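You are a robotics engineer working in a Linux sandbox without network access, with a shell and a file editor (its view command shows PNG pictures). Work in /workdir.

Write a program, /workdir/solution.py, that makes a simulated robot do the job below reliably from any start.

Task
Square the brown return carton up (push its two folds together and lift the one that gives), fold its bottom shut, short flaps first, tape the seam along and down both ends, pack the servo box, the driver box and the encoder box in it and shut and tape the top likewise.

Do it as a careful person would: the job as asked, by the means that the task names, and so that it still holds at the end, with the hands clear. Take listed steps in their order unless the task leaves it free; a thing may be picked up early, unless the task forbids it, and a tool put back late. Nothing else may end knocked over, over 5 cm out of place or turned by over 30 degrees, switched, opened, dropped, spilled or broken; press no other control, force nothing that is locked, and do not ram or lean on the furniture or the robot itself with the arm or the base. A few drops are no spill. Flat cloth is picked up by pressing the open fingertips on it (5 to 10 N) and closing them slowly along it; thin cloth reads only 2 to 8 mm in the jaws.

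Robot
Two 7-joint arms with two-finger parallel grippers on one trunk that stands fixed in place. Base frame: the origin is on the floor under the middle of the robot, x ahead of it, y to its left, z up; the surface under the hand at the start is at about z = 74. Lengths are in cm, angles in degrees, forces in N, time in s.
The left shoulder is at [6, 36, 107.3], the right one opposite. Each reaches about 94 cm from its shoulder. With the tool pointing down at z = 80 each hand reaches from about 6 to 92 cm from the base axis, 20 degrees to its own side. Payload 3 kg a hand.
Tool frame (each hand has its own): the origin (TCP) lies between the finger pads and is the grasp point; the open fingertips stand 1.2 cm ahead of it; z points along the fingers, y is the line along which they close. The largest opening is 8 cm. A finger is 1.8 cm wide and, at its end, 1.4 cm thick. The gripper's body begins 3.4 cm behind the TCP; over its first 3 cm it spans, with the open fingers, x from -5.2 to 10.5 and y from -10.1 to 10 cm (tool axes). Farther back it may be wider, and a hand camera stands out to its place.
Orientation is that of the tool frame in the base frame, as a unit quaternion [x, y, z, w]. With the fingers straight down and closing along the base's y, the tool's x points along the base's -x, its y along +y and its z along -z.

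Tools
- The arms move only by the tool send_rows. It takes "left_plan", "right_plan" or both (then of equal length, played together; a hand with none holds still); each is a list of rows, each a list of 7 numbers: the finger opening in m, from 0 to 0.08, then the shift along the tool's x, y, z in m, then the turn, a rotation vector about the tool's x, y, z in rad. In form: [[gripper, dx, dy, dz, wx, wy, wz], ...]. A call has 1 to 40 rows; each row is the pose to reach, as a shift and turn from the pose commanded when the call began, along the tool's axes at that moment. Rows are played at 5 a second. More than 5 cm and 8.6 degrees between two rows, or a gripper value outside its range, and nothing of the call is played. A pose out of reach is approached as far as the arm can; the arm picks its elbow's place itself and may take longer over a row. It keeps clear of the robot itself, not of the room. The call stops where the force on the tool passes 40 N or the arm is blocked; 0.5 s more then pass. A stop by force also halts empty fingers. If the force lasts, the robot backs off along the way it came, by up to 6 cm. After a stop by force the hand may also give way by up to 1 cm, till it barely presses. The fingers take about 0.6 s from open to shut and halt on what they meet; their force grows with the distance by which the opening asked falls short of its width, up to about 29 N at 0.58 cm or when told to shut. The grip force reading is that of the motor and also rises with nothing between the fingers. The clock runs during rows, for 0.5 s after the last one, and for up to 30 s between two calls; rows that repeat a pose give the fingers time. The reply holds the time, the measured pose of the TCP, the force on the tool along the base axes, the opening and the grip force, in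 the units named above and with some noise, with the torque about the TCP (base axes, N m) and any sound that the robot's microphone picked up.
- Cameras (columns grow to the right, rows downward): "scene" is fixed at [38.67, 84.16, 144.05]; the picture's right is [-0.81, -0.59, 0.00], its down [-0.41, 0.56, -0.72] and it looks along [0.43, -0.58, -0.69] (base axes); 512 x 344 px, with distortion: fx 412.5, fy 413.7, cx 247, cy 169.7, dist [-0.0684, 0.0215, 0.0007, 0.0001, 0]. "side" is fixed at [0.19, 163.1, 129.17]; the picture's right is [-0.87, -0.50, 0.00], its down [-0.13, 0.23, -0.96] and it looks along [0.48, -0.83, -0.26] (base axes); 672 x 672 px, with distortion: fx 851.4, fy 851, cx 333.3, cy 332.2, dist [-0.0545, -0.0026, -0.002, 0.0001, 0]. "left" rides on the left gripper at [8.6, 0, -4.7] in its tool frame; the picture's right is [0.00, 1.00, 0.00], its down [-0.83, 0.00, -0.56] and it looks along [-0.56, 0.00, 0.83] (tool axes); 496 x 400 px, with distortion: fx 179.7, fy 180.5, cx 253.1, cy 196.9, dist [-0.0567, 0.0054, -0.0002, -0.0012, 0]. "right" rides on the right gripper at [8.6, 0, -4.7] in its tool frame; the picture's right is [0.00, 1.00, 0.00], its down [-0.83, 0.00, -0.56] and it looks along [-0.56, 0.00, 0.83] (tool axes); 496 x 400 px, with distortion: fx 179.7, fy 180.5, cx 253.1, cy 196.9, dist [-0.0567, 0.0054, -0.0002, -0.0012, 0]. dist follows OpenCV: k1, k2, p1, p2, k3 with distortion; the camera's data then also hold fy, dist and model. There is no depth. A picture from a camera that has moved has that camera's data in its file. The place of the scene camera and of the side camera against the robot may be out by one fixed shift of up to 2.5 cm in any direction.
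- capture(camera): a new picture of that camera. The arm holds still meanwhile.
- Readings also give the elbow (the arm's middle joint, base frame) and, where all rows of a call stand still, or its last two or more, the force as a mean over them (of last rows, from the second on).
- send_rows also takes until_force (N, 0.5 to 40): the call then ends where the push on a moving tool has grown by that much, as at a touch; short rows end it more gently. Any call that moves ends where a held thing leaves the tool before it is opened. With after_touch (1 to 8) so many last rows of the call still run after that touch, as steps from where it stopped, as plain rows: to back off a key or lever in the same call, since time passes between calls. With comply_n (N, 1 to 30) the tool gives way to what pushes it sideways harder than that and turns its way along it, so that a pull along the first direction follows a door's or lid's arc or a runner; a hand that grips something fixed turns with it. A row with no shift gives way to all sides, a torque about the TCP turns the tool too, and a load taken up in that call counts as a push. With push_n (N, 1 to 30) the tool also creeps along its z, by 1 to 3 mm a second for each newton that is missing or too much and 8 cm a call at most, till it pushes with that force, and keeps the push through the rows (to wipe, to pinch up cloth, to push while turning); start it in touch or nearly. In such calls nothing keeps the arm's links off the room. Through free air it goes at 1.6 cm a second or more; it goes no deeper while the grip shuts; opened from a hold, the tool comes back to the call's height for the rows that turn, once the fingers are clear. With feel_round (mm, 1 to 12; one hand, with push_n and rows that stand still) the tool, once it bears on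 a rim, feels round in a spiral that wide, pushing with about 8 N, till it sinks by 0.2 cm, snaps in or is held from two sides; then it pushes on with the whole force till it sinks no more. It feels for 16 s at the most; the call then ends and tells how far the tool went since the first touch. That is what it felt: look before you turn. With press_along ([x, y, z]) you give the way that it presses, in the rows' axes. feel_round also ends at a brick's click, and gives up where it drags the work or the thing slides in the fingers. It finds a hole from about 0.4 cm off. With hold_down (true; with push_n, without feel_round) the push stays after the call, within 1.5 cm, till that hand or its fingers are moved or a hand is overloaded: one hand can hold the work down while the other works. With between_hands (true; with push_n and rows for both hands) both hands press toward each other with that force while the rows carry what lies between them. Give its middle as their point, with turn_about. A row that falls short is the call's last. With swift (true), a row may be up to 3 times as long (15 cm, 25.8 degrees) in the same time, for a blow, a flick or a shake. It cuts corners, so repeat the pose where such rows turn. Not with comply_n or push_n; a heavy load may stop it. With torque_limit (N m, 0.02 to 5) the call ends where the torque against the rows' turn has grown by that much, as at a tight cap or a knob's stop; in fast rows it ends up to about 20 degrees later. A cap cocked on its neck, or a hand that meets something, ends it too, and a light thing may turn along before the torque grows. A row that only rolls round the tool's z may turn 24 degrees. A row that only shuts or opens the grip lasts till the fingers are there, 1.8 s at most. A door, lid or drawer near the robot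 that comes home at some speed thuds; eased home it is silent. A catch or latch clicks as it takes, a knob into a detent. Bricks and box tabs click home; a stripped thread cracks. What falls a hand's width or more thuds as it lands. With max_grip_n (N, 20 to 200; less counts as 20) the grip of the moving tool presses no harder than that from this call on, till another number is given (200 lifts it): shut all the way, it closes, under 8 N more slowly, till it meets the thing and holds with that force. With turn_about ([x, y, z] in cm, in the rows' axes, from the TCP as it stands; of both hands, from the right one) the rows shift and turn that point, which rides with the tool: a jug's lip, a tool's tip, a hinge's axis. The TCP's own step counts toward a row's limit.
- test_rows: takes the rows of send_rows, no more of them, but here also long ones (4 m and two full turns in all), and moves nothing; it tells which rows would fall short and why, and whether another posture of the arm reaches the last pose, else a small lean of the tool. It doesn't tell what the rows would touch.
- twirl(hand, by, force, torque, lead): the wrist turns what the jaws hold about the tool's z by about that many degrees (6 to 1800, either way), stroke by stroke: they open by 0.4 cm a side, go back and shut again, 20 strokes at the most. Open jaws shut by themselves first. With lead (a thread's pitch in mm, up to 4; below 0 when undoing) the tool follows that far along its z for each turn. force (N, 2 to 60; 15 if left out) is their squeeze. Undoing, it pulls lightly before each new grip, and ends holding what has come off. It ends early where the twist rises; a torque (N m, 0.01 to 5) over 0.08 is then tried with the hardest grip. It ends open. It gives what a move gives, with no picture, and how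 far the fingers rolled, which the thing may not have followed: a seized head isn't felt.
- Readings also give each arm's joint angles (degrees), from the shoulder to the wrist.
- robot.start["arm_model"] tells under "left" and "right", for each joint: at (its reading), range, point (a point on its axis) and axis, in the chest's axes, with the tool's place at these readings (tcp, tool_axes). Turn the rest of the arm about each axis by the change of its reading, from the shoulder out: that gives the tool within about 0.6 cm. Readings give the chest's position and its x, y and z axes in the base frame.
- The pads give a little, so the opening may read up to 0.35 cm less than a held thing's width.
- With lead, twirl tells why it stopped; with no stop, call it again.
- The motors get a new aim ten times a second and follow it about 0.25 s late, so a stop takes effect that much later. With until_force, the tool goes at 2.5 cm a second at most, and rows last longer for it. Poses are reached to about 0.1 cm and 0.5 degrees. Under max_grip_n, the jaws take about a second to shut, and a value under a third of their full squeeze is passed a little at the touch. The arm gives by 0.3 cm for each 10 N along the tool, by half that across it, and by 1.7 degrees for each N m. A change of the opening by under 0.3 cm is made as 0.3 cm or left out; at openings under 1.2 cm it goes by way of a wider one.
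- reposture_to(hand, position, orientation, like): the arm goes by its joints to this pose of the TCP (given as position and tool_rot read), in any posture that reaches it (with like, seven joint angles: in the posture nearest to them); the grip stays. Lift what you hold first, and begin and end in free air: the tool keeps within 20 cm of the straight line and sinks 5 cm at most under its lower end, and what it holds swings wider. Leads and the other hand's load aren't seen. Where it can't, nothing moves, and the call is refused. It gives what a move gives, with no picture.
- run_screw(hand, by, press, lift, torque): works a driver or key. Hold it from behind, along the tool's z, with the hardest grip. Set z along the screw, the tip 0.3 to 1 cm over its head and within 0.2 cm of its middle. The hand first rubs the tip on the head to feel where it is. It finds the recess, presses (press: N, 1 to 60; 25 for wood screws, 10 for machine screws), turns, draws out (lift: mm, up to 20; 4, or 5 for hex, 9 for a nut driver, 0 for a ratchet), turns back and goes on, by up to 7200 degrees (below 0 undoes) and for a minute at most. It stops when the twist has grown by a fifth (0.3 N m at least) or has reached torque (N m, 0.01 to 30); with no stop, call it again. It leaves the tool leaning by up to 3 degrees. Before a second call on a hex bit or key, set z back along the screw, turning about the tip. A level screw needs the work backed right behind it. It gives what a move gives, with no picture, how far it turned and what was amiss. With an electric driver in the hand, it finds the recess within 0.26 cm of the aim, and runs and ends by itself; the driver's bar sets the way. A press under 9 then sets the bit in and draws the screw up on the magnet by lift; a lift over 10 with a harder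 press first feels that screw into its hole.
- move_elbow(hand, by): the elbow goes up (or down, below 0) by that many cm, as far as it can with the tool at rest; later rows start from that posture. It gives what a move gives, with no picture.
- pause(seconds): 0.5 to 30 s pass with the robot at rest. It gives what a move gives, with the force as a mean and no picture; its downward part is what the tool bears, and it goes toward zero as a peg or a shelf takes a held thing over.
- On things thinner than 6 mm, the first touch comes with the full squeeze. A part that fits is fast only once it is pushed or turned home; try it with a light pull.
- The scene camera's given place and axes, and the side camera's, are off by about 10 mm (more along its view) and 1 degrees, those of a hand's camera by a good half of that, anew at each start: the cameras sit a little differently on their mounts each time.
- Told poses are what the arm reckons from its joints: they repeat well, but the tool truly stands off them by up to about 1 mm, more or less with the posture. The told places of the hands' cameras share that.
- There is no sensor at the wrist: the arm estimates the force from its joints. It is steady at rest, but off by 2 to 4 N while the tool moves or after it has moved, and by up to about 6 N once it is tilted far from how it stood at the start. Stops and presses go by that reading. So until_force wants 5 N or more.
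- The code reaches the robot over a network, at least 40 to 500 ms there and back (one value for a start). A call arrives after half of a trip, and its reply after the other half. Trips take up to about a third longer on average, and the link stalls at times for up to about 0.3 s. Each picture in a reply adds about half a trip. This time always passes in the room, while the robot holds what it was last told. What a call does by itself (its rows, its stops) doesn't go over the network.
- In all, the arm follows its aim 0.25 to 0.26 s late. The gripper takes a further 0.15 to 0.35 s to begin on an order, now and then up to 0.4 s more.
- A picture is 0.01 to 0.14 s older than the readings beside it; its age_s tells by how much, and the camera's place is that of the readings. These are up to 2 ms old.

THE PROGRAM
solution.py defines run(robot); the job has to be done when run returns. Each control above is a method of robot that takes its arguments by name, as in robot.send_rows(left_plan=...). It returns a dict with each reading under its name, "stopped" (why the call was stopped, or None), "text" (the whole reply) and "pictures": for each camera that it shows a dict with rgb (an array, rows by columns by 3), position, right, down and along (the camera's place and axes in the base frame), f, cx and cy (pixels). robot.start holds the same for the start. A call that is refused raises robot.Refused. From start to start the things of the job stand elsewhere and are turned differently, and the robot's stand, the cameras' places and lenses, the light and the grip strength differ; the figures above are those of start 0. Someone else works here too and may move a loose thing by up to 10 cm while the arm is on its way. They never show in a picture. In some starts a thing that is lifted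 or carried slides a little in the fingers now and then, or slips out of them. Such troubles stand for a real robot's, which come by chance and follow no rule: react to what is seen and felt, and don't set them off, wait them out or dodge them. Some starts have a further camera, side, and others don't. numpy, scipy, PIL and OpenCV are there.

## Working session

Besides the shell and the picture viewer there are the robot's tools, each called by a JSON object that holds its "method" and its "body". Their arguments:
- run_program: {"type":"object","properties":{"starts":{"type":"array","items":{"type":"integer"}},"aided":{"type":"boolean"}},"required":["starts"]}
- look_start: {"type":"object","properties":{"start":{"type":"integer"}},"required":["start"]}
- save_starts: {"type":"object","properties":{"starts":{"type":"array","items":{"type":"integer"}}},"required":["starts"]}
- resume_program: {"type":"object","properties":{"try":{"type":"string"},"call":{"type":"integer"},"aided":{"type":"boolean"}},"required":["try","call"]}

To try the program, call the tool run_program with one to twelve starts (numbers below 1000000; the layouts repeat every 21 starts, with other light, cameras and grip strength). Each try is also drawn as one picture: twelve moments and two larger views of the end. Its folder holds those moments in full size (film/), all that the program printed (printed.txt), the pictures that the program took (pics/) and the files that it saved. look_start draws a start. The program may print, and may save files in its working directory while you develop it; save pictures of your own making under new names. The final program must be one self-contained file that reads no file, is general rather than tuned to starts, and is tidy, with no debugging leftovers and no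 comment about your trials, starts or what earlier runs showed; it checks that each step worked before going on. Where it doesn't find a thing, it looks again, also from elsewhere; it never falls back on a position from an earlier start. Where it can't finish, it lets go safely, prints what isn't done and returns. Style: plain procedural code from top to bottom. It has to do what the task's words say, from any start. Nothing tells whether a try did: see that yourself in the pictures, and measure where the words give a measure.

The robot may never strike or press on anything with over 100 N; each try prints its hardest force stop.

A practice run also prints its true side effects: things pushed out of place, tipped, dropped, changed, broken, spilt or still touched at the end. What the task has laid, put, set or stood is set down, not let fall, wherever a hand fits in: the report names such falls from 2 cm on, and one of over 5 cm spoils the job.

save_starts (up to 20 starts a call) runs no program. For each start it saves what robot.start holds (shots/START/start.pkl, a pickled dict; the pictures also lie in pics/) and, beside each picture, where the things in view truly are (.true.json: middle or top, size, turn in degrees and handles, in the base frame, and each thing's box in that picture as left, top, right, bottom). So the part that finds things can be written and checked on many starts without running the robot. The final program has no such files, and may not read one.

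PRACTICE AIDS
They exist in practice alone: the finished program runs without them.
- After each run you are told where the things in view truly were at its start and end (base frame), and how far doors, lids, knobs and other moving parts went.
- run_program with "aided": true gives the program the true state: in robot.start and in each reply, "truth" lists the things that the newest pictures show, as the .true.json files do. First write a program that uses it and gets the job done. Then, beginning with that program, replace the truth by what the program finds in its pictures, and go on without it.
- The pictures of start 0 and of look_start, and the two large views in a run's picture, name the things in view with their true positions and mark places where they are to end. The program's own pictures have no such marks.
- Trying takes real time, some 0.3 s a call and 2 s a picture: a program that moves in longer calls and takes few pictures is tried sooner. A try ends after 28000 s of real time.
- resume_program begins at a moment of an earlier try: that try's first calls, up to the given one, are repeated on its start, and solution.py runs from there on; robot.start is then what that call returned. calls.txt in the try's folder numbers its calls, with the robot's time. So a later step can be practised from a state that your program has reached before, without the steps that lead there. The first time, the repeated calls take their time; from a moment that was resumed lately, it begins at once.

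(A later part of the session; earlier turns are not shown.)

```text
truly, parts that move: brown return carton right bottom flap turns from 90 (shut) to 0 (open) degrees: -0 at the start, -0 to 154.6 on the way, 89.7 at the end; brown return carton back bottom flap turns from 90 (shut) to 0 (open) degrees: 0 at the start, 0 to 90.5 on the way, 90 at the end; brown return carton right wall turns from 90 (shut) to 0 (open) degrees: 2 at the start, 2 to 130.7 on the way, 90 at the end; brown return carton back wall turns from 90 (shut) to 0 (open) degrees: 178 at the start, 49.3 to 178 on the way, 90 at the end; brown return carton back top flap turns from 90 (shut) to 0 (open) degrees: 0 at the start, -104.6 to 90.3 on the way, 90.3 at the end; brown return carton front bottom flap turns from 90 (shut) to 0 (open) degrees: 0 at the start, 0 to 90.6 on the way, 90 at the end; brown return carton left bottom flap turns from 90 (shut) to 0 (open) degrees: 0 at the start, 0 to 159.2 on the way, 89.7 at the end; brown return carton left wall turns from 90 (shut) to 0 (open) degrees: 2 at the start, 2 to 130.7 on the way, 90 at the end
While moving the encoder box aside: stopped in row 22 (right hand): the held thing left the tool; the commanded pose is now the measured one
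The carton is packed and taped.

start 1027: the program ran to its end; ended at 1133 s after 423 calls; force stops 0; side effects: none; picture: runs/108_start1027/film.png
truly, at the start (base frame, cm): brown return carton middle [65.7, 34.4, 74.2], turned -72.0 degrees; servo box middle [61.9, 66.1, 76.1], turned -133.0 degrees; brown return carton inside top [62.0, 33.1, 81.3], turned -72.0 degrees; driver box middle [83.2, 45.7, 75.5], turned -131.0 degrees; encoder box middle [65.7, -16.8, 75.7], turned 45.0 degrees; red tape gun middle [71.7, 1.5, 76.9], turned -1.0 degrees; brown return carton right bottom flap middle [63.6, 15.8, 74.4], turned to -0.0 degrees (shut 90.0, open 0.0); brown return carton back bottom flap middle [62.3, 18.6, 75.1], turned to 0.0 degrees (shut 90.0, open 0.0); brown return carton right wall middle [71.0, 18.2, 74.4], turned to 2.0 degrees (shut 90.0, open 0.0); brown return carton back wall middle [70.1, 21.1, 75.1], turned to 178.0 degrees (shut 90.0, open 0.0); brown return carton left bottom flap middle [57.4, 34.8, 74.8], turned to 0.0 degrees (shut 90.0, open 0.0); brown return carton front bottom flap middle [58.0, 31.9, 74.2], turned to 0.0 degrees (shut 90.0, open 0.0); brown return carton left wall middle [64.8, 37.2, 74.8], turned to 2.0 degrees (shut 90.0, open 0.0); brown return carton back top flap middle [77.8, 23.6, 75.1], turned to 0.0 degrees (shut 90.0, open 0.0)
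truly, at the end (base frame, cm): brown return carton middle [70.5, 23.2, 78.7], turned -93.0 degrees; servo box middle [64.3, 30.1, 76.8], turned 177.0 degrees; brown return carton inside top [63.3, 23.6, 74.8], turned -93.0 degrees; driver box middle [63.4, 17.6, 76.2], turned 175.0 degrees; encoder box middle [63.9, 23.1, 76.0], turned 177.0 degrees; brown return carton left top flap middle [63.6, 30.3, 82.9], turned to 90.0 degrees (shut 90.0, open 0.0); brown return carton left wall middle [63.8, 33.9, 78.7], turned to 90.4 degrees (shut 90.0, open 0.0); brown return carton back top flap middle [59.7, 23.9, 83.3], turned to 90.3 degrees (shut 90.0, open 0.0); brown return carton front top flap middle [66.9, 23.4, 83.3], turned to 90.2 degrees (shut 90.0, open 0.0); brown return carton back wall middle [56.1, 24.1, 78.7], turned to 89.6 degrees (shut 90.0, open 0.0); brown return carton left bottom flap middle [63.6, 30.3, 74.5], turned to 89.7 degrees (shut 90.0, open 0.0); brown return carton right top flap middle [63.0, 17.1, 82.9], turned to 90.0 degrees (shut 90.0, open 0.0); brown return carton back bottom flap middle [59.7, 23.9, 74.2], turned to 90.0 degrees (shut 90.0, open 0.0); brown return carton front bottom flap middle [66.9, 23.4, 74.2], turned to 90.0 degrees (shut 90.0, open 0.0); brown return carton right wall middle [62.8, 13.5, 78.7], turned to 90.4 degrees (shut 90.0, open 0.0); red tape gun middle [71.9, 1.5, 76.9], turned -1.0 degrees
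truly, parts that move: brown return carton right bottom flap turns from 90 (shut) to 0 (open) degrees: -0 at the start, -0 to 153.9 on the way, 89.7 at the end; brown return carton back bottom flap turns from 90 (shut) to 0 (open) degrees: 0 at the start, 0 to 90.3 on the way, 90 at the end; brown return carton right wall turns from 90 (shut) to 0 (open) degrees: 2 at the start, 2 to 132.2 on the way, 90.4 at the end; brown return carton back wall turns from 90 (shut) to 0 (open) degrees: 178 at the start, 47.8 to 178 on the way, 89.6 at the end; brown return carton left bottom flap turns from 90 (shut) to 0 (open) degrees: 0 at the start, 0 to 160.1 on the way, 89.7 at the end; brown return carton front bottom flap turns from 90 (shut) to 0 (open) degrees: 0 at the start, 0 to 90.5 on the way, 90 at the end; brown return carton left wall turns from 90 (shut) to 0 (open) degrees: 2 at the start, 2 to 132.2 on the way, 90.4 at the end; brown return carton back top flap turns from 90 (shut) to 0 (open) degrees: 0 at the start, -106.5 to 90.4 on the way, 90.3 at the end
The carton is packed and taped.

start 1028: the program ran to its end; ended at 1209 s after 483 calls; force stops 0; side effects: none; picture: runs/108_start1028/film.png
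truly, at the start (base frame, cm): servo box middle [76.7, 67.6, 76.1], turned 133.0 degrees; brown return carton inside top [78.6, 37.2, 81.3], turned 141.0 degrees; driver box middle [62.9, 64.1, 75.5], turned -41.0 degrees; encoder box middle [61.4, -13.4, 75.7], turned -143.0 degrees; brown return carton right top flap middle [58.0, 38.8, 74.4], turned to -0.0 degrees (shut 90.0, open 0.0); brown return carton right wall middle [62.9, 44.8, 74.4], turned to 2.0 degrees (shut 90.0, open 0.0); brown return carton back top flap middle [60.1, 36.6, 75.1], turned to 0.0 degrees (shut 90.0, open 0.0); brown return carton back wall middle [65.3, 42.9, 75.1], turned to 178.0 degrees (shut 90.0, open 0.0); red tape gun middle [76.4, 7.3, 76.9], turned 22.0 degrees; brown return carton right bottom flap middle [67.8, 50.8, 74.4], turned to -0.0 degrees (shut 90.0, open 0.0); brown return carton back bottom flap middle [70.4, 49.2, 75.1], turned to 0.0 degrees (shut 90.0, open 0.0); brown return carton front top flap middle [71.0, 27.8, 74.2], turned to 0.0 degrees (shut 90.0, open 0.0); brown return carton left top flap middle [73.6, 26.2, 74.8], turned to 0.0 degrees (shut 90.0, open 0.0)
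truly, at the end (base frame, cm): brown return carton middle [70.3, 29.0, 78.7], turned -93.0 degrees; servo box middle [63.6, 35.8, 76.8], turned 178.0 degrees; brown return carton inside top [63.2, 29.3, 74.8], turned -93.0 degrees; driver box middle [63.5, 23.2, 76.2], turned 176.0 degrees; encoder box middle [63.4, 28.6, 76.2], turned -3.0 degrees; brown return carton left top flap middle [63.5, 35.8, 82.9], turned to 90.0 degrees (shut 90.0, open 0.0); brown return carton back top flap middle [59.5, 29.3, 83.3], turned to 90.3 degrees (shut 90.0, open 0.0); brown return carton left wall middle [63.6, 39.4, 78.7], turned to 89.3 degrees (shut 90.0, open 0.0); brown return carton front top flap middle [66.8, 29.1, 83.3], turned to 90.3 degrees (shut 90.0, open 0.0); brown return carton back wall middle [56.0, 29.5, 78.7], turned to 90.7 degrees (shut 90.0, open 0.0); brown return carton right top flap middle [62.8, 22.6, 82.9], turned to 90.0 degrees (shut 90.0, open 0.0); brown return carton left bottom flap middle [63.5, 35.8, 74.5], turned to 89.7 degrees (shut 90.0, open 0.0); brown return carton back bottom flap middle [59.5, 29.3, 74.2], turned to 90.0 degrees (shut 90.0, open 0.0); brown return carton right wall middle [62.7, 19.1, 78.7], turned to 89.3 degrees (shut 90.0, open 0.0); brown return carton right bottom flap middle [62.8, 22.6, 74.5], turned to 89.7 degrees (shut 90.0, open 0.0)
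truly, parts that move: brown return carton right top flap turns from 90 (shut) to 0 (open) degrees: -0 at the start, -137.5 to 125 on the way, 90 at the end; brown return carton right wall turns from 90 (shut) to 0 (open) degrees: 2 at the start, 2 to 130.6 on the way, 89.3 at the end; brown return carton back top flap turns from 90 (shut) to 0 (open) degrees: 0 at the start, -104.2 to 90.3 on the way, 90.3 at the end; brown return carton back wall turns from 90 (shut) to 0 (open) degrees: 178 at the start, 49.4 to 178 on the way, 90.7 at the end; brown return carton right bottom flap turns from 90 (shut) to 0 (open) degrees: -0 at the start, -0 to 154.6 on the way, 89.7 at the end; brown return carton back bottom flap turns from 90 (shut) to 0 (open) degrees: 0 at the start, 0 to 90.6 on the way, 90 at the end; brown return carton front top flap turns from 90 (shut) to 0 (open) degrees: 0 at the start, -96.7 to 90.3 on the way, 90.3 at the end; brown return carton left top flap turns from 90 (shut) to 0 (open) degrees: 0 at the start, -140.1 to 122.8 on the way, 90 at the end
While moving the encoder box aside: stopped in row 5 (right hand): the held thing left the tool; the commanded pose is now the measured one
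The carton is packed and taped.

start 1029: the program ran to its end; ended at 1291 s after 456 calls; force stops 0; side effects: none; picture: runs/108_start1029/film.png
truly, at the start (base frame, cm): brown return carton middle [72.8, 29.1, 74.2], turned -94.0 degrees; servo box middle [73.5, 58.7, 76.1], turned 101.0 degrees; brown return carton inside top [68.8, 29.3, 81.3], turned -94.0 degrees; driver box middle [85.3, 44.9, 75.5], turned 25.0 degrees; encoder box middle [79.0, -17.7, 75.7], turned -143.0 degrees; brown return carton right bottom flap middle [63.8, 12.7, 74.4], turned to -0.0 degrees (shut 90.0, open 0.0); brown return carton back bottom flap middle [63.7, 15.7, 75.1], turned to 0.0 degrees (shut 90.0, open 0.0); brown return carton back wall middle [71.8, 15.1, 75.1], turned to 178.0 degrees (shut 90.0, open 0.0); brown return carton back top flap middle [79.9, 14.5, 75.1], turned to 0.0 degrees (shut 90.0, open 0.0); red tape gun middle [84.8, -1.1, 76.9], turned -6.0 degrees; brown return carton front bottom flap middle [64.7, 29.6, 74.2], turned to 0.0 degrees (shut 90.0, open 0.0); brown return carton left bottom flap middle [65.3, 32.6, 74.8], turned to 0.0 degrees (shut 90.0, open 0.0); brown return carton left wall middle [73.0, 32.1, 74.8], turned to 2.0 degrees (shut 90.0, open 0.0); brown return carton front top flap middle [80.9, 28.5, 74.2], turned to 0.0 degrees (shut 90.0, open 0.0); brown return carton left top flap middle [80.7, 31.5, 74.8], turned to 0.0 degrees (shut 90.0, open 0.0)
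truly, at the end (base frame, cm): brown return carton middle [75.5, 20.4, 78.7], turned -92.0 degrees; servo box middle [69.0, 26.9, 76.8], turned -2.0 degrees; brown return carton inside top [68.3, 20.6, 74.8], turned -92.0 degrees; driver box middle [68.9, 14.5, 76.2], turned -3.0 degrees; encoder box middle [68.9, 20.0, 76.2], turned -2.0 degrees; brown return carton left top flap middle [68.5, 27.2, 82.9], turned to 90.0 degrees (shut 90.0, open 0.0); brown return carton left wall middle [68.7, 30.8, 78.7], turned to 90.0 degrees (shut 90.0, open 0.0); brown return carton back top flap middle [64.7, 20.7, 83.3], turned to 90.2 degrees (shut 90.0, open 0.0); brown return carton front top flap middle [71.9, 20.5, 83.3], turned to 90.3 degrees (shut 90.0, open 0.0); brown return carton back wall middle [61.1, 20.9, 78.7], turned to 90.0 degrees (shut 90.0, open 0.0); brown return carton left bottom flap middle [68.5, 27.2, 74.5], turned to 89.7 degrees (shut 90.0, open 0.0); brown return carton right top flap middle [68.1, 14.0, 82.9], turned to 90.0 degrees (shut 90.0, open 0.0); brown return carton back bottom flap middle [64.7, 20.7, 74.2], turned to 90.0 degrees (shut 90.0, open 0.0); brown return carton front bottom flap middle [71.9, 20.5, 74.2], turned to 90.0 degrees (shut 90.0, open 0.0)
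truly, parts that move: brown return carton right bottom flap turns from 90 (shut) to 0 (open) degrees: -0 at the start, -0 to 155.7 on the way, 89.7 at the end; brown return carton back bottom flap turns from 90 (shut) to 0 (open) degrees: 0 at the start, 0 to 90.6 on the way, 90 at the end; brown return carton back wall turns from 90 (shut) to 0 (open) degrees: 178 at the start, 49.3 to 178 on the way, 90 at the end; brown return carton back top flap turns from 90 (shut) to 0 (open) degrees: 0 at the start, -97.9 to 90.2 on the way, 90.2 at the end; brown return carton front bottom flap turns from 90 (shut) to 0 (open) degrees: 0 at the start, 0 to 90.5 on the way, 90 at the end; brown return carton left bottom flap turns from 90 (shut) to 0 (open) degrees: 0 at the start, 0 to 158.3 on the way, 89.7 at the end; brown return carton left wall turns from 90 (shut) to 0 (open) degrees: 2 at the start, 2 to 130.7 on the way, 90 at the end; brown return carton front top flap turns from 90 (shut) to 0 (open) degrees: 0 at the start, -95.4 to 90.3 on the way, 90.3 at the end
While packing the servo box: the servo box has been moved
The carton is packed and taped.

start 1030: the program ran to its end; ended at 1223 s after 443 calls; force stops 0; side effects: none; picture: runs/108_start1030/film.png
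truly, at the start (base frame, cm): brown return carton middle [70.4, 29.5, 74.2], turned -63.0 degrees; servo box middle [86.6, 49.8, 76.1], turned -163.0 degrees; brown return carton inside top [66.8, 27.7, 81.3], turned -63.0 degrees; driver box middle [71.5, 61.8, 75.5], turned -99.0 degrees; encoder box middle [79.6, -26.6, 75.7], turned -167.0 degrees; brown return carton left bottom flap middle [62.1, 28.6, 74.8], turned to 0.0 degrees (shut 90.0, open 0.0); brown return carton back bottom flap middle [69.5, 13.3, 75.1], turned to 0.0 degrees (shut 90.0, open 0.0); brown return carton front bottom flap middle [63.1, 25.8, 74.2], turned to 0.0 degrees (shut 90.0, open 0.0); brown return carton left wall middle [69.0, 32.2, 74.8], turned to 2.0 degrees (shut 90.0, open 0.0); brown return carton right bottom flap middle [71.2, 10.8, 74.4], turned to -0.0 degrees (shut 90.0, open 0.0); brown return carton left top flap middle [75.9, 35.7, 74.8], turned to 0.0 degrees (shut 90.0, open 0.0); red tape gun middle [78.5, -5.7, 76.9], turned -2.0 degrees; brown return carton back wall middle [76.7, 17.0, 75.1], turned to 178.0 degrees (shut 90.0, open 0.0); brown return carton right wall middle [78.1, 14.3, 74.4], turned to 2.0 degrees (shut 90.0, open 0.0); brown return carton front top flap middle [77.6, 33.2, 74.2], turned to 0.0 degrees (shut 90.0, open 0.0)
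truly, at the end (base frame, cm): brown return carton middle [75.5, 18.0, 78.7], turned -92.0 degrees; servo box middle [68.7, 24.6, 76.8], turned -1.0 degrees; brown return carton inside top [68.3, 18.1, 74.8], turned -92.0 degrees; driver box middle [68.6, 12.0, 76.2], turned 179.0 degrees; encoder box middle [68.8, 17.2, 76.2], turned -1.0 degrees; brown return carton left top flap middle [68.5, 24.8, 82.9], turned to 89.8 degrees (shut 90.0, open 0.0); brown return carton left wall middle [68.6, 28.3, 78.7], turned to 90.0 degrees (shut 90.0, open 0.0); brown return carton back top flap middle [64.7, 18.3, 83.3], turned to 90.1 degrees (shut 90.0, open 0.0); brown return carton front top flap middle [71.9, 18.0, 83.3], turned to 90.1 degrees (shut 90.0, open 0.0); brown return carton back wall middle [61.1, 18.3, 78.7], turned to 90.0 degrees (shut 90.0, open 0.0); brown return carton left bottom flap middle [68.5, 24.8, 74.5], turned to 89.7 degrees (shut 90.0, open 0.0); red tape gun middle [78.7, -5.7, 76.9], turned -3.0 degrees; brown return carton right top flap middle [68.1, 11.5, 82.9], turned to 89.8 degrees (shut 90.0, open 0.0); brown return carton back bottom flap middle [64.7, 18.3, 74.2], turned to 90.0 degrees (shut 90.0, open 0.0); brown return carton right wall middle [68.0, 8.0, 78.7], turned to 90.0 degrees (shut 90.0, open 0.0); brown return carton front bottom flap middle [71.9, 18.0, 74.2], turned to 90.0 degrees (shut 90.0, open 0.0)
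truly, parts that move: brown return carton left bottom flap turns from 90 (shut) to 0 (open) degrees: 0 at the start, 0 to 158.4 on the way, 89.7 at the end; brown return carton back bottom flap turns from 90 (shut) to 0 (open) degrees: 0 at the start, 0 to 90.6 on the way, 90 at the end; brown return carton front bottom flap turns from 90 (shut) to 0 (open) degrees: 0 at the start, 0 to 90.6 on the way, 90 at the end; brown return carton left wall turns from 90 (shut) to 0 (open) degrees: 2 at the start, 2 to 131.3 on the way, 90 at the end; brown return carton right bottom flap turns from 90 (shut) to 0 (open) degrees: -0 at the start, -0 to 155.4 on the way, 89.7 at the end; brown return carton left top flap turns from 90 (shut) to 0 (open) degrees: 0 at the start, -135.2 to 122.8 on the way, 89.8 at the end; brown return carton back wall turns from 90 (shut) to 0 (open) degrees: 178 at the start, 48.7 to 178 on the way, 90 at the end; brown return carton right wall turns from 90 (shut) to 0 (open) degrees: 2 at the start, 2 to 131.3 on the way, 90 at the end
The carton is packed and taped.

start 1031: the program ran to its end; ended at 1142 s after 434 calls; force stops 0; side effects: none; picture: runs/108_start1031/film.png
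truly, at the start (base frame, cm): brown return carton middle [74.2, 39.1, 74.2], turned -84.0 degrees; servo box middle [74.1, 72.5, 76.1], turned 40.0 degrees; brown return carton inside top [70.3, 38.7, 81.3], turned -84.0 degrees; driver box middle [78.6, 60.9, 75.5], turned -18.0 degrees; encoder box middle [62.2, -16.1, 75.7], turned 139.0 degrees; red tape gun middle [75.2, 2.4, 76.9], turned 2.0 degrees; brown return carton right bottom flap middle [68.3, 21.4, 74.4], turned to -0.0 degrees (shut 90.0, open 0.0); brown return carton back bottom flap middle [67.6, 24.3, 75.1], turned to 0.0 degrees (shut 90.0, open 0.0); brown return carton right wall middle [76.0, 22.2, 74.4], turned to 2.0 degrees (shut 90.0, open 0.0); brown return carton back wall middle [75.7, 25.2, 75.1], turned to 178.0 degrees (shut 90.0, open 0.0)
truly, at the end (base frame, cm): brown return carton middle [70.4, 23.8, 78.7], turned -93.0 degrees; servo box middle [64.1, 31.0, 76.8], turned -3.0 degrees; brown return carton inside top [63.3, 24.2, 74.8], turned -93.0 degrees; driver box middle [63.1, 18.3, 76.2], turned 175.0 degrees; encoder box middle [63.6, 23.7, 76.0], turned -4.0 degrees; brown return carton left top flap middle [63.5, 31.0, 82.9], turned to 90.0 degrees (shut 90.0, open 0.0); brown return carton left wall middle [63.8, 34.5, 78.7], turned to 90.9 degrees (shut 90.0, open 0.0); brown return carton back top flap middle [59.7, 24.7, 83.3], turned to 90.2 degrees (shut 90.0, open 0.0); brown return carton front top flap middle [66.9, 24.0, 83.3], turned to 90.3 degrees (shut 90.0, open 0.0); brown return carton back wall middle [56.1, 24.8, 78.7], turned to 89.1 degrees (shut 90.0, open 0.0); brown return carton left bottom flap middle [63.5, 31.0, 74.5], turned to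 89.7 degrees (shut 90.0, open 0.0); brown return carton right top flap middle [63.0, 17.7, 82.9], turned to 90.0 degrees (shut 90.0, open 0.0); brown return carton back bottom flap middle [59.7, 24.7, 74.2], turned to 90.0 degrees (shut 90.0, open 0.0); brown return carton front bottom flap middle [66.9, 24.0, 74.2], turned to 90.0 degrees (shut 90.0, open 0.0); brown return carton right wall middle [62.7, 14.2, 78.7], turned to 90.9 degrees (shut 90.0, open 0.0); brown return carton right bottom flap middle [63.0, 17.7, 74.5], turned to 89.7 degrees (shut 90.0, open 0.0)
truly, parts that move: brown return carton right bottom flap turns from 90 (shut) to 0 (open) degrees: -0 at the start, -0 to 153.6 on the way, 89.7 at the end; brown return carton back bottom flap turns from 90 (shut) to 0 (open) degrees: 0 at the start, 0 to 90.5 on the way, 90 at the end; brown return carton right wall turns from 90 (shut) to 0 (open) degrees: 2 at the start, 2 to 131.3 on the way, 90.9 at the end; brown return carton back wall turns from 90 (shut) to 0 (open) degrees: 178 at the start, 48.7 to 178 on the way, 89.1 at the end; brown return carton left bottom flap turns from 90 (shut) to 0 (open) degrees: 0 at the start, 0 to 159.6 on the way, 89.7 at the end; brown return carton front bottom flap turns from 90 (shut) to 0 (open) degrees: 0 at the start, 0 to 90.5 on the way, 90 at the end; brown return carton left wall turns from 90 (shut) to 0 (open) degrees: 2 at the start, 2 to 131.3 on the way, 90.9 at the end; brown return carton left top flap turns from 90 (shut) to 0 (open) degrees: 0 at the start, -138.2 to 122.8 on the way, 90 at the end
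The carton is packed and taped.

start 1032: the program ran to its end; ended at 1168 s after 466 calls; force stops 0; side effects: none; picture: runs/108_start1032/film.png
truly, at the start (base frame, cm): brown return carton middle [76.3, 31.4, 74.2], turned -100.0 degrees; servo box middle [84.7, 63.9, 76.1], turned -99.0 degrees; brown return carton inside top [72.4, 32.1, 81.3], turned -100.0 degrees; driver box middle [65.4, 50.8, 75.5], turned 36.0 degrees; encoder box middle [81.5, -23.2, 75.7], turned -162.0 degrees; brown return carton right bottom flap middle [65.9, 15.9, 74.4], turned to -0.0 degrees (shut 90.0, open 0.0); brown return carton back bottom flap middle [66.0, 19.0, 75.1], turned to 0.0 degrees (shut 90.0, open 0.0); red tape gun middle [76.4, -4.1, 76.9], turned 18.0 degrees; brown return carton left bottom flap middle [69.2, 35.7, 74.8], turned to 0.0 degrees (shut 90.0, open 0.0); brown return carton back wall middle [74.0, 17.6, 75.1], turned to 178.0 degrees (shut 90.0, open 0.0); brown return carton front bottom flap middle [68.3, 32.8, 74.2], turned to 0.0 degrees (shut 90.0, open 0.0); brown return carton back top flap middle [82.0, 16.3, 75.1], turned to 0.0 degrees (shut 90.0, open 0.0); brown return carton left wall middle [76.8, 34.4, 74.8], turned to 2.0 degrees (shut 90.0, open 0.0)
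truly, at the end (base frame, cm): brown return carton middle [70.5, 17.6, 78.7], turned -93.0 degrees; servo box middle [64.2, 24.3, 76.8], turned 177.0 degrees; brown return carton inside top [63.3, 17.9, 74.8], turned -93.0 degrees; driver box middle [63.5, 11.8, 76.2], turned 176.0 degrees; encoder box middle [64.0, 17.4, 76.2], turned -3.0 degrees; brown return carton left top flap middle [63.6, 24.6, 82.9], turned to 90.0 degrees (shut 90.0, open 0.0); brown return carton left wall middle [63.8, 28.2, 78.7], turned to 90.7 degrees (shut 90.0, open 0.0); brown return carton back top flap middle [59.7, 18.3, 83.3], turned to 90.3 degrees (shut 90.0, open 0.0); brown return carton front top flap middle [66.9, 17.8, 83.3], turned to 90.3 degrees (shut 90.0, open 0.0); brown return carton left bottom flap middle [63.6, 24.6, 74.5], turned to 89.7 degrees (shut 90.0, open 0.0); brown return carton back wall middle [56.1, 18.5, 78.7], turned to 89.3 degrees (shut 90.0, open 0.0); brown return carton right top flap middle [63.0, 11.4, 82.9], turned to 90.0 degrees (shut 90.0, open 0.0); red tape gun middle [76.6, -4.1, 76.9], turned 18.0 degrees; brown return carton back bottom flap middle [59.7, 18.3, 74.2], turned to 90.0 degrees (shut 90.0, open 0.0); brown return carton right wall middle [62.8, 7.9, 78.7], turned to 90.7 degrees (shut 90.0, open 0.0); brown return carton front bottom flap middle [66.9, 17.7, 74.2], turned to 90.0 degrees (shut 90.0, open 0.0)
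truly, parts that move: brown return carton right bottom flap turns from 90 (shut) to 0 (open) degrees: -0 at the start, -0 to 153.2 on the way, 89.7 at the end; brown return carton back bottom flap turns from 90 (shut) to 0 (open) degrees: 0 at the start, 0 to 90.3 on the way, 90 at the end; brown return carton left bottom flap turns from 90 (shut) to 0 (open) degrees: 0 at the start, 0 to 160.8 on the way, 89.7 at the end; brown return carton back wall turns from 90 (shut) to 0 (open) degrees: 178 at the start, 48 to 178 on the way, 89.3 at the end; brown return carton front bottom flap turns from 90 (shut) to 0 (open) degrees: 0 at the start, 0 to 90.5 on the way, 90 at the end; brown return carton back top flap turns from 90 (shut) to 0 (open) degrees: 0 at the start, -103.4 to 90.4 on the way, 90.3 at the end; brown return carton left wall turns from 90 (shut) to 0 (open) degrees: 2 at the start, 2 to 132 on the way, 90.7 at the end; brown return carton left top flap turns from 90 (shut) to 0 (open) degrees: 0 at the start, -138.3 to 122.8 on the way, 90 at the end
The carton is packed and taped.

start 50321: the program ran to its end; ended at 1314 s after 455 calls; force stops 0; side effects: none; picture: runs/108_start50321/film.png
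truly, at the start (base frame, cm): brown return carton middle [66.4, 33.2, 74.2], turned -82.0 degrees; servo box middle [66.8, 55.7, 76.1], turned 105.0 degrees; brown return carton inside top [62.5, 32.7, 81.3], turned -82.0 degrees; driver box middle [72.5, 69.2, 75.5], turned 136.0 degrees; encoder box middle [76.6, -14.9, 75.7], turned 79.0 degrees; brown return carton right bottom flap middle [61.1, 15.3, 74.4], turned to -0.0 degrees (shut 90.0, open 0.0); brown return carton back bottom flap middle [60.3, 18.3, 75.1], turned to 0.0 degrees (shut 90.0, open 0.0); brown return carton back wall middle [68.3, 19.4, 75.1], turned to 178.0 degrees (shut 90.0, open 0.0); red tape gun middle [72.0, 3.9, 76.9], turned 1.0 degrees; brown return carton front bottom flap middle [58.4, 32.1, 74.2], turned to 0.0 degrees (shut 90.0, open 0.0); brown return carton left bottom flap middle [58.4, 35.2, 74.8], turned to 0.0 degrees (shut 90.0, open 0.0); brown return carton back top flap middle [76.4, 20.5, 75.1], turned to 0.0 degrees (shut 90.0, open 0.0); brown return carton left wall middle [66.0, 36.2, 74.8], turned to 2.0 degrees (shut 90.0, open 0.0)
truly, at the end (base frame, cm): brown return carton middle [70.6, 25.6, 78.7], turned -92.0 degrees; servo box middle [63.8, 32.4, 76.8], turned -2.0 degrees; brown return carton inside top [63.4, 25.8, 74.8], turned -92.0 degrees; driver box middle [63.7, 20.0, 76.2], turned -3.0 degrees; encoder box middle [63.7, 25.3, 76.2], turned 178.0 degrees; brown return carton left top flap middle [63.5, 32.6, 82.9], turned to 89.8 degrees (shut 90.0, open 0.0); brown return carton left wall middle [63.7, 36.2, 78.7], turned to 91.0 degrees (shut 90.0, open 0.0); brown return carton back top flap middle [59.8, 26.2, 83.3], turned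 to 90.1 degrees (shut 90.0, open 0.0); brown return carton front top flap middle [67.0, 25.7, 83.3], turned to 90.1 degrees (shut 90.0, open 0.0); brown return carton back wall middle [56.2, 26.3, 78.7], turned to 89.0 degrees (shut 90.0, open 0.0); brown return carton left bottom flap middle [63.5, 32.6, 74.5], turned to 89.7 degrees (shut 90.0, open 0.0); brown return carton right top flap middle [63.3, 19.4, 82.9], turned to 89.8 degrees (shut 90.0, open 0.0); brown return carton back bottom flap middle [59.8, 26.2, 74.2], turned to 90.0 degrees (shut 90.0, open 0.0); brown return carton front bottom flap middle [67.0, 25.7, 74.2], turned to 90.0 degrees (shut 90.0, open 0.0); brown return carton right wall middle [63.1, 15.8, 78.7], turned to 91.0 degrees (shut 90.0, open 0.0); brown return carton right bottom flap middle [63.3, 19.4, 74.5], turned to 89.7 degrees (shut 90.0, open 0.0)
truly, parts that move: brown return carton right bottom flap turns from 90 (shut) to 0 (open) degrees: -0 at the start, -0 to 160.8 on the way, 89.7 at the end; brown return carton back bottom flap turns from 90 (shut) to 0 (open) degrees: 0 at the start, 0 to 90.7 on the way, 90 at the end; brown return carton back wall turns from 90 (shut) to 0 (open) degrees: 178 at the start, 47.9 to 178 on the way, 89 at the end; brown return carton front bottom flap turns from 90 (shut) to 0 (open) degrees: 0 at the start, 0 to 90.7 on the way, 90 at the end; brown return carton left bottom flap turns from 90 (shut) to 0 (open) degrees: 0 at the start, 0 to 160.7 on the way, 89.7 at the end; brown return carton back top flap turns from 90 (shut) to 0 (open) degrees: 0 at the start, -108.4 to 90.2 on the way, 90.1 at the end; brown return carton left wall turns from 90 (shut) to 0 (open) degrees: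 2 at the start, 2 to 132.1 on the way, 91 at the end; brown return carton left top flap turns from 90 (shut) to 0 (open) degrees: 0 at the start, -136.6 to 122.8 on the way, 89.8 at the end
While packing the driver box: the driver box has been moved
The carton is packed and taped.

start 271828: the program ran to its end; ended at 1221 s after 487 calls; force stops 0; side effects: none; picture: runs/108_start271828/film.png
truly, at the start (base frame, cm): brown return carton middle [66.5, 30.1, 74.2], turned -84.0 degrees; servo box middle [68.6, 54.4, 76.1], turned 173.0 degrees; brown return carton inside top [62.6, 29.7, 81.3], turned -84.0 degrees; driver box middle [85.1, 47.5, 75.5], turned 121.0 degrees; encoder box middle [73.4, -17.2, 75.7], turned -152.0 degrees; brown return carton back bottom flap middle [59.8, 15.4, 75.1], turned to 0.0 degrees (shut 90.0, open 0.0); brown return carton back wall middle [67.9, 16.1, 75.1], turned to 178.0 degrees (shut 90.0, open 0.0); red tape gun middle [75.8, -3.3, 76.9], turned -4.0 degrees; brown return carton left bottom flap middle [58.5, 32.3, 74.8], turned to 0.0 degrees (shut 90.0, open 0.0); brown return carton front bottom flap middle [58.4, 29.3, 74.2], turned to 0.0 degrees (shut 90.0, open 0.0); brown return carton back top flap middle [76.0, 16.9, 75.1], turned to 0.0 degrees (shut 90.0, open 0.0); brown return carton left wall middle [66.2, 33.1, 74.8], turned to 2.0 degrees (shut 90.0, open 0.0); brown return carton left top flap middle [73.9, 33.8, 74.8], turned to 0.0 degrees (shut 90.0, open 0.0)
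truly, at the end (base frame, cm): brown return carton middle [70.6, 18.1, 78.7], turned -92.0 degrees; servo box middle [64.2, 24.2, 76.8], turned -1.0 degrees; brown return carton inside top [63.4, 18.3, 74.8], turned -92.0 degrees; driver box middle [64.0, 12.3, 76.2], turned -3.0 degrees; encoder box middle [64.1, 17.3, 76.2], turned -2.0 degrees; brown return carton left top flap middle [63.6, 25.1, 82.9], turned to 90.0 degrees (shut 90.0, open 0.0); brown return carton left wall middle [63.8, 28.6, 78.7], turned to 91.0 degrees (shut 90.0, open 0.0); brown return carton back top flap middle [59.8, 18.7, 83.3], turned to 90.3 degrees (shut 90.0, open 0.0); brown return carton front top flap middle [67.0, 18.2, 83.3], turned to 90.3 degrees (shut 90.0, open 0.0); brown return carton left bottom flap middle [63.6, 25.1, 74.5], turned to 89.7 degrees (shut 90.0, open 0.0); brown return carton back wall middle [56.2, 18.9, 78.7], turned to 89.0 degrees (shut 90.0, open 0.0); brown return carton right top flap middle [63.2, 11.8, 82.9], turned to 90.0 degrees (shut 90.0, open 0.0); red tape gun middle [75.9, -3.3, 76.9], turned -4.0 degrees; brown return carton back bottom flap middle [59.8, 18.7, 74.2], turned to 90.0 degrees (shut 90.0, open 0.0); brown return carton front bottom flap middle [67.0, 18.2, 74.2], turned to 90.0 degrees (shut 90.0, open 0.0); brown return carton right wall middle [63.0, 8.3, 78.7], turned to 91.0 degrees (shut 90.0, open 0.0)
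truly, parts that move: brown return carton back bottom flap turns from 90 (shut) to 0 (open) degrees: 0 at the start, 0 to 90.7 on the way, 90 at the end; brown return carton back wall turns from 90 (shut) to 0 (open) degrees: 178 at the start, 48.8 to 178 on the way, 89 at the end; brown return carton left bottom flap turns from 90 (shut) to 0 (open) degrees: 0 at the start, 0 to 159.5 on the way, 89.7 at the end; brown return carton front bottom flap turns from 90 (shut) to 0 (open) degrees: 0 at the start, 0 to 90.6 on the way, 90 at the end; brown return carton back top flap turns from 90 (shut) to 0 (open) degrees: 0 at the start, -102.8 to 90.3 on the way, 90.3 at the end; brown return carton left wall turns from 90 (shut) to 0 (open) degrees: 2 at the start, 2 to 131.2 on the way, 91 at the end; brown return carton left top flap turns from 90 (shut) to 0 (open) degrees: 0 at the start, -134.4 to 122.9 on the way, 90 at the end; brown return carton front top flap turns from 90 (shut) to 0 (open) degrees: 0 at the start, -98.4 to 90.3 on the way, 90.3 at the end
While moving the encoder box aside: the encoder box has been moved
While packing the driver box: stopped in row 4 (left hand): the held thing left the tool; the commanded pose is now the measured one
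The carton is packed and taped.

start 904417: the program ran to its end; ended at 1412 s after 559 calls; force stops 0; side effects: none; picture: runs/108_start904417/film.png
truly, at the start (base frame, cm): servo box middle [68.6, 51.1, 76.1], turned -60.0 degrees; brown return carton inside top [61.3, 30.6, 81.3], turned -67.0 degrees; driver box middle [80.0, 57.3, 75.5], turned -145.0 degrees; encoder box middle [81.4, -21.1, 75.7], turned -47.0 degrees; brown return carton back bottom flap middle [63.0, 16.1, 75.1], turned to 0.0 degrees (shut 90.0, open 0.0); brown return carton right bottom flap middle [64.6, 13.5, 74.4], turned to -0.0 degrees (shut 90.0, open 0.0); brown return carton back wall middle [70.5, 19.3, 75.1], turned to 178.0 degrees (shut 90.0, open 0.0); brown return carton front bottom flap middle [57.5, 29.0, 74.2], turned to 0.0 degrees (shut 90.0, open 0.0); brown return carton right wall middle [71.7, 16.5, 74.4], turned to 2.0 degrees (shut 90.0, open 0.0); brown return carton left bottom flap middle [56.7, 31.9, 74.8], turned to 0.0 degrees (shut 90.0, open 0.0); red tape gun middle [78.8, -2.1, 76.9], turned 8.0 degrees; brown return carton left wall middle [63.8, 34.9, 74.8], turned to 2.0 degrees (shut 90.0, open 0.0)
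truly, at the end (base frame, cm): brown return carton middle [71.0, 20.2, 78.7], turned -89.0 degrees; servo box middle [63.9, 26.8, 76.8], turned -178.0 degrees; brown return carton inside top [63.8, 20.1, 74.8], turned -89.0 degrees; driver box middle [64.7, 13.9, 76.2], turned -179.0 degrees; encoder box middle [64.3, 19.5, 76.2], turned 1.0 degrees; brown return carton left top flap middle [63.6, 26.8, 82.9], turned to 90.0 degrees (shut 90.0, open 0.0); brown return carton left wall middle [63.6, 30.4, 78.7], turned to 91.0 degrees (shut 90.0, open 0.0); brown return carton back top flap middle [60.2, 20.3, 83.3], turned to 90.3 degrees (shut 90.0, open 0.0); brown return carton front top flap middle [67.4, 20.2, 83.3], turned to 90.2 degrees (shut 90.0, open 0.0); brown return carton left bottom flap middle [63.6, 26.8, 74.5], turned to 89.7 degrees (shut 90.0, open 0.0); brown return carton back wall middle [56.6, 20.2, 78.7], turned to 89.0 degrees (shut 90.0, open 0.0); brown return carton right top flap middle [64.0, 13.6, 82.9], turned to 90.0 degrees (shut 90.0, open 0.0); brown return carton back bottom flap middle [60.2, 20.3, 74.2], turned to 90.0 degrees (shut 90.0, open 0.0); brown return carton front bottom flap middle [67.4, 20.2, 74.2], turned to 90.0 degrees (shut 90.0, open 0.0); red tape gun middle [78.9, -2.0, 76.9], turned 8.0 degrees; brown return carton right wall middle [64.0, 10.0, 78.7], turned to 91.0 degrees (shut 90.0, open 0.0)
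truly, parts that move: brown return carton back bottom flap turns from 90 (shut) to 0 (open) degrees: 0 at the start, 0 to 90.1 on the way, 90 at the end; brown return carton right bottom flap turns from 90 (shut) to 0 (open) degrees: -0 at the start, -0 to 151.4 on the way, 89.7 at the end; brown return carton back wall turns from 90 (shut) to 0 (open) degrees: 178 at the start, 49.8 to 178 on the way, 89 at the end; brown return carton front bottom flap turns from 90 (shut) to 0 (open) degrees: 0 at the start, 0 to 90.1 on the way, 90 at the end; brown return carton right wall turns from 90 (shut) to 0 (open) degrees: 2 at the start, 2 to 130.2 on the way, 91 at the end; brown return carton left bottom flap turns from 90 (shut) to 0 (open) degrees: 0 at the start, 0 to 157.7 on the way, 89.7 at the end; brown return carton left wall turns from 90 (shut) to 0 (open) degrees: 2 at the start, 2 to 130.2 on the way, 91 at the end; brown return carton left top flap turns from 90 (shut) to 0 (open) degrees: 0 at the start, -138.6 to 123.2 on the way, 90 at the end
While moving the servo box aside: stopped in row 4 (left hand): the held thing left the tool; the commanded pose is now the measured one
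While moving the encoder box aside: stopped in row 7 (right hand): the held thing left the tool; the commanded pose is now the measured one
While taping its top: stopped in row 6 (right hand): the held thing left the tool; the commanded pose is now the measured one
The carton is packed and taped.
```

```bash
cd /workdir; cmp solution.py dev/solution_v2.py && cmp solution.py runs/108_start904417/solution.py && cmp solution.py runs/107_start1012/solution.py && echo same; ls runs | tail -14; python dev/seams.py 108; grep -H While runs/10[78]_*/printed.txt | cut -c6-130
```

```text
same
107_start1022
107_start1023
108_start1024
108_start1025
108_start1026
108_start1027
108_start1028
108_start1029
108_start1030
108_start1031
108_start1032
108_start271828
108_start50321
108_start904417
1024 1 1
1025 1 1
1026 1 1
1027 1 1
1028 1 1
1029 1 1
1030 1 1
1031 1 1
1032 1 1
1828 1 1
0321 1 1
4417 1 1
107_start1012/printed.txt:While moving the encoder box aside: the encoder box has been moved
107_start1013/printed.txt:While packing the servo box: the servo box has been moved
107_start1013/printed.txt:While packing the driver box: stopped in row 17 (left hand): the held thing left the tool; the comm
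107_start1013/printed.txt:While taping its top: stopped in row 4 (right hand): the held thing left the tool; the commanded po
107_start1013/printed.txt:While taping its top: stopped in row 5 (right hand): the held thing left the tool; the commanded po
107_start1022/printed.txt:While moving the encoder box aside: stopped in row 11 (right hand): the held thing left the tool; t
107_start1022/printed.txt:While packing the servo box: the jaws missed the servo box
107_start1022/printed.txt:While packing the driver box: stopped in row 5 (left hand): the held thing left the tool; the comma
107_start1022/printed.txt:While packing the driver box: stopped in row 3 (left hand): the held thing left the tool; the comma
108_start1026/printed.txt:While moving the encoder box aside: stopped in row 22 (right hand): the held thing left the tool; t
108_start1028/printed.txt:While moving the encoder box aside: stopped in row 5 (right hand): the held thing left the tool; th
108_start1029/printed.txt:While packing the servo box: the servo box has been moved
108_start271828/printed.txt:While moving the encoder box aside: the encoder box has been moved
108_start271828/printed.txt:While packing the driver box: stopped in row 4 (left hand): the held thing left the tool; the com
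108_start50321/printed.txt:While packing the driver box: the driver box has been moved
108_start904417/printed.txt:While moving the servo box aside: stopped in row 4 (left hand): the held thing left the tool; the
108_start904417/printed.txt:While moving the encoder box aside: stopped in row 7 (right hand): the held thing left the tool; 
108_start904417/printed.txt:While taping its top: stopped in row 6 (right hand): the held thing left the tool; the commanded 
```

View /workdir/view/seams_108.png

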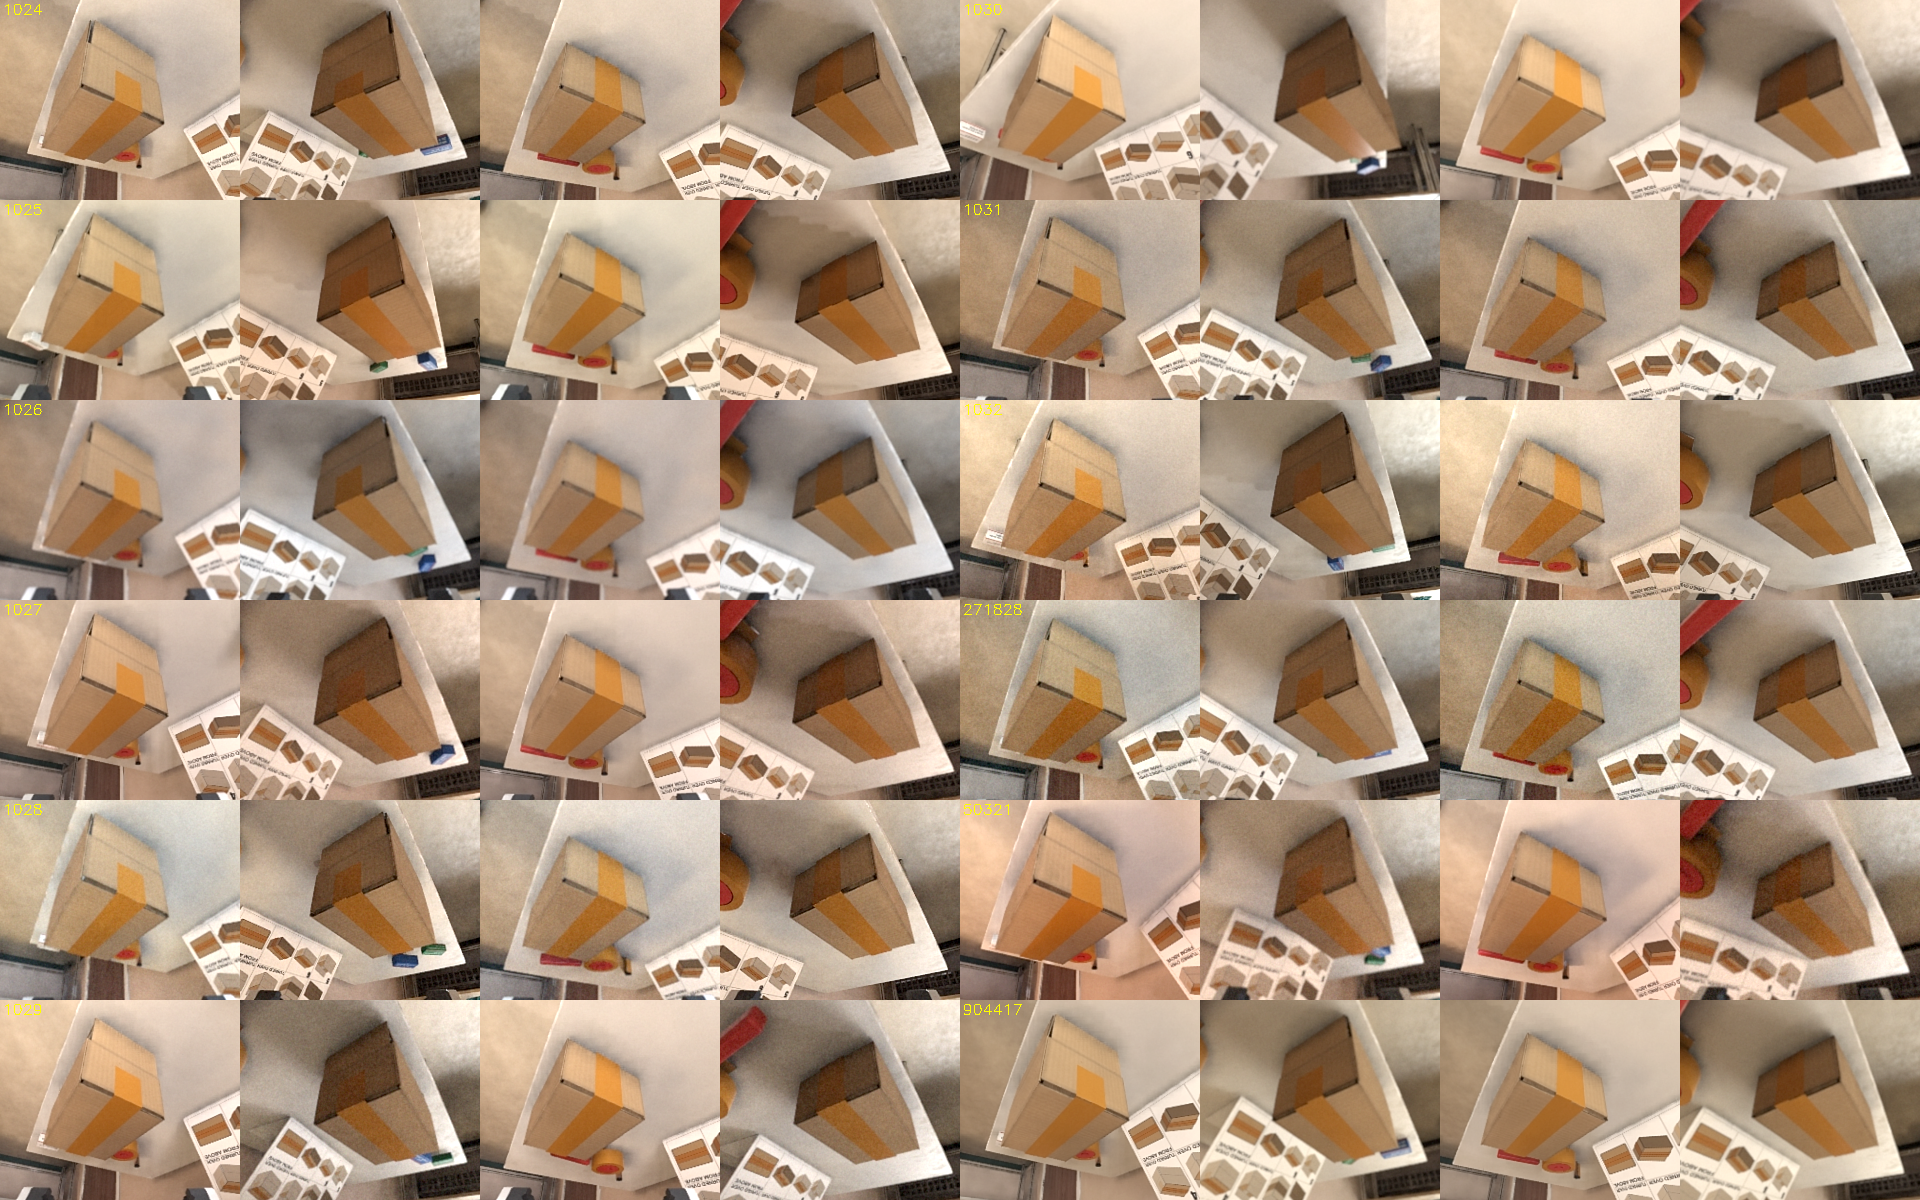

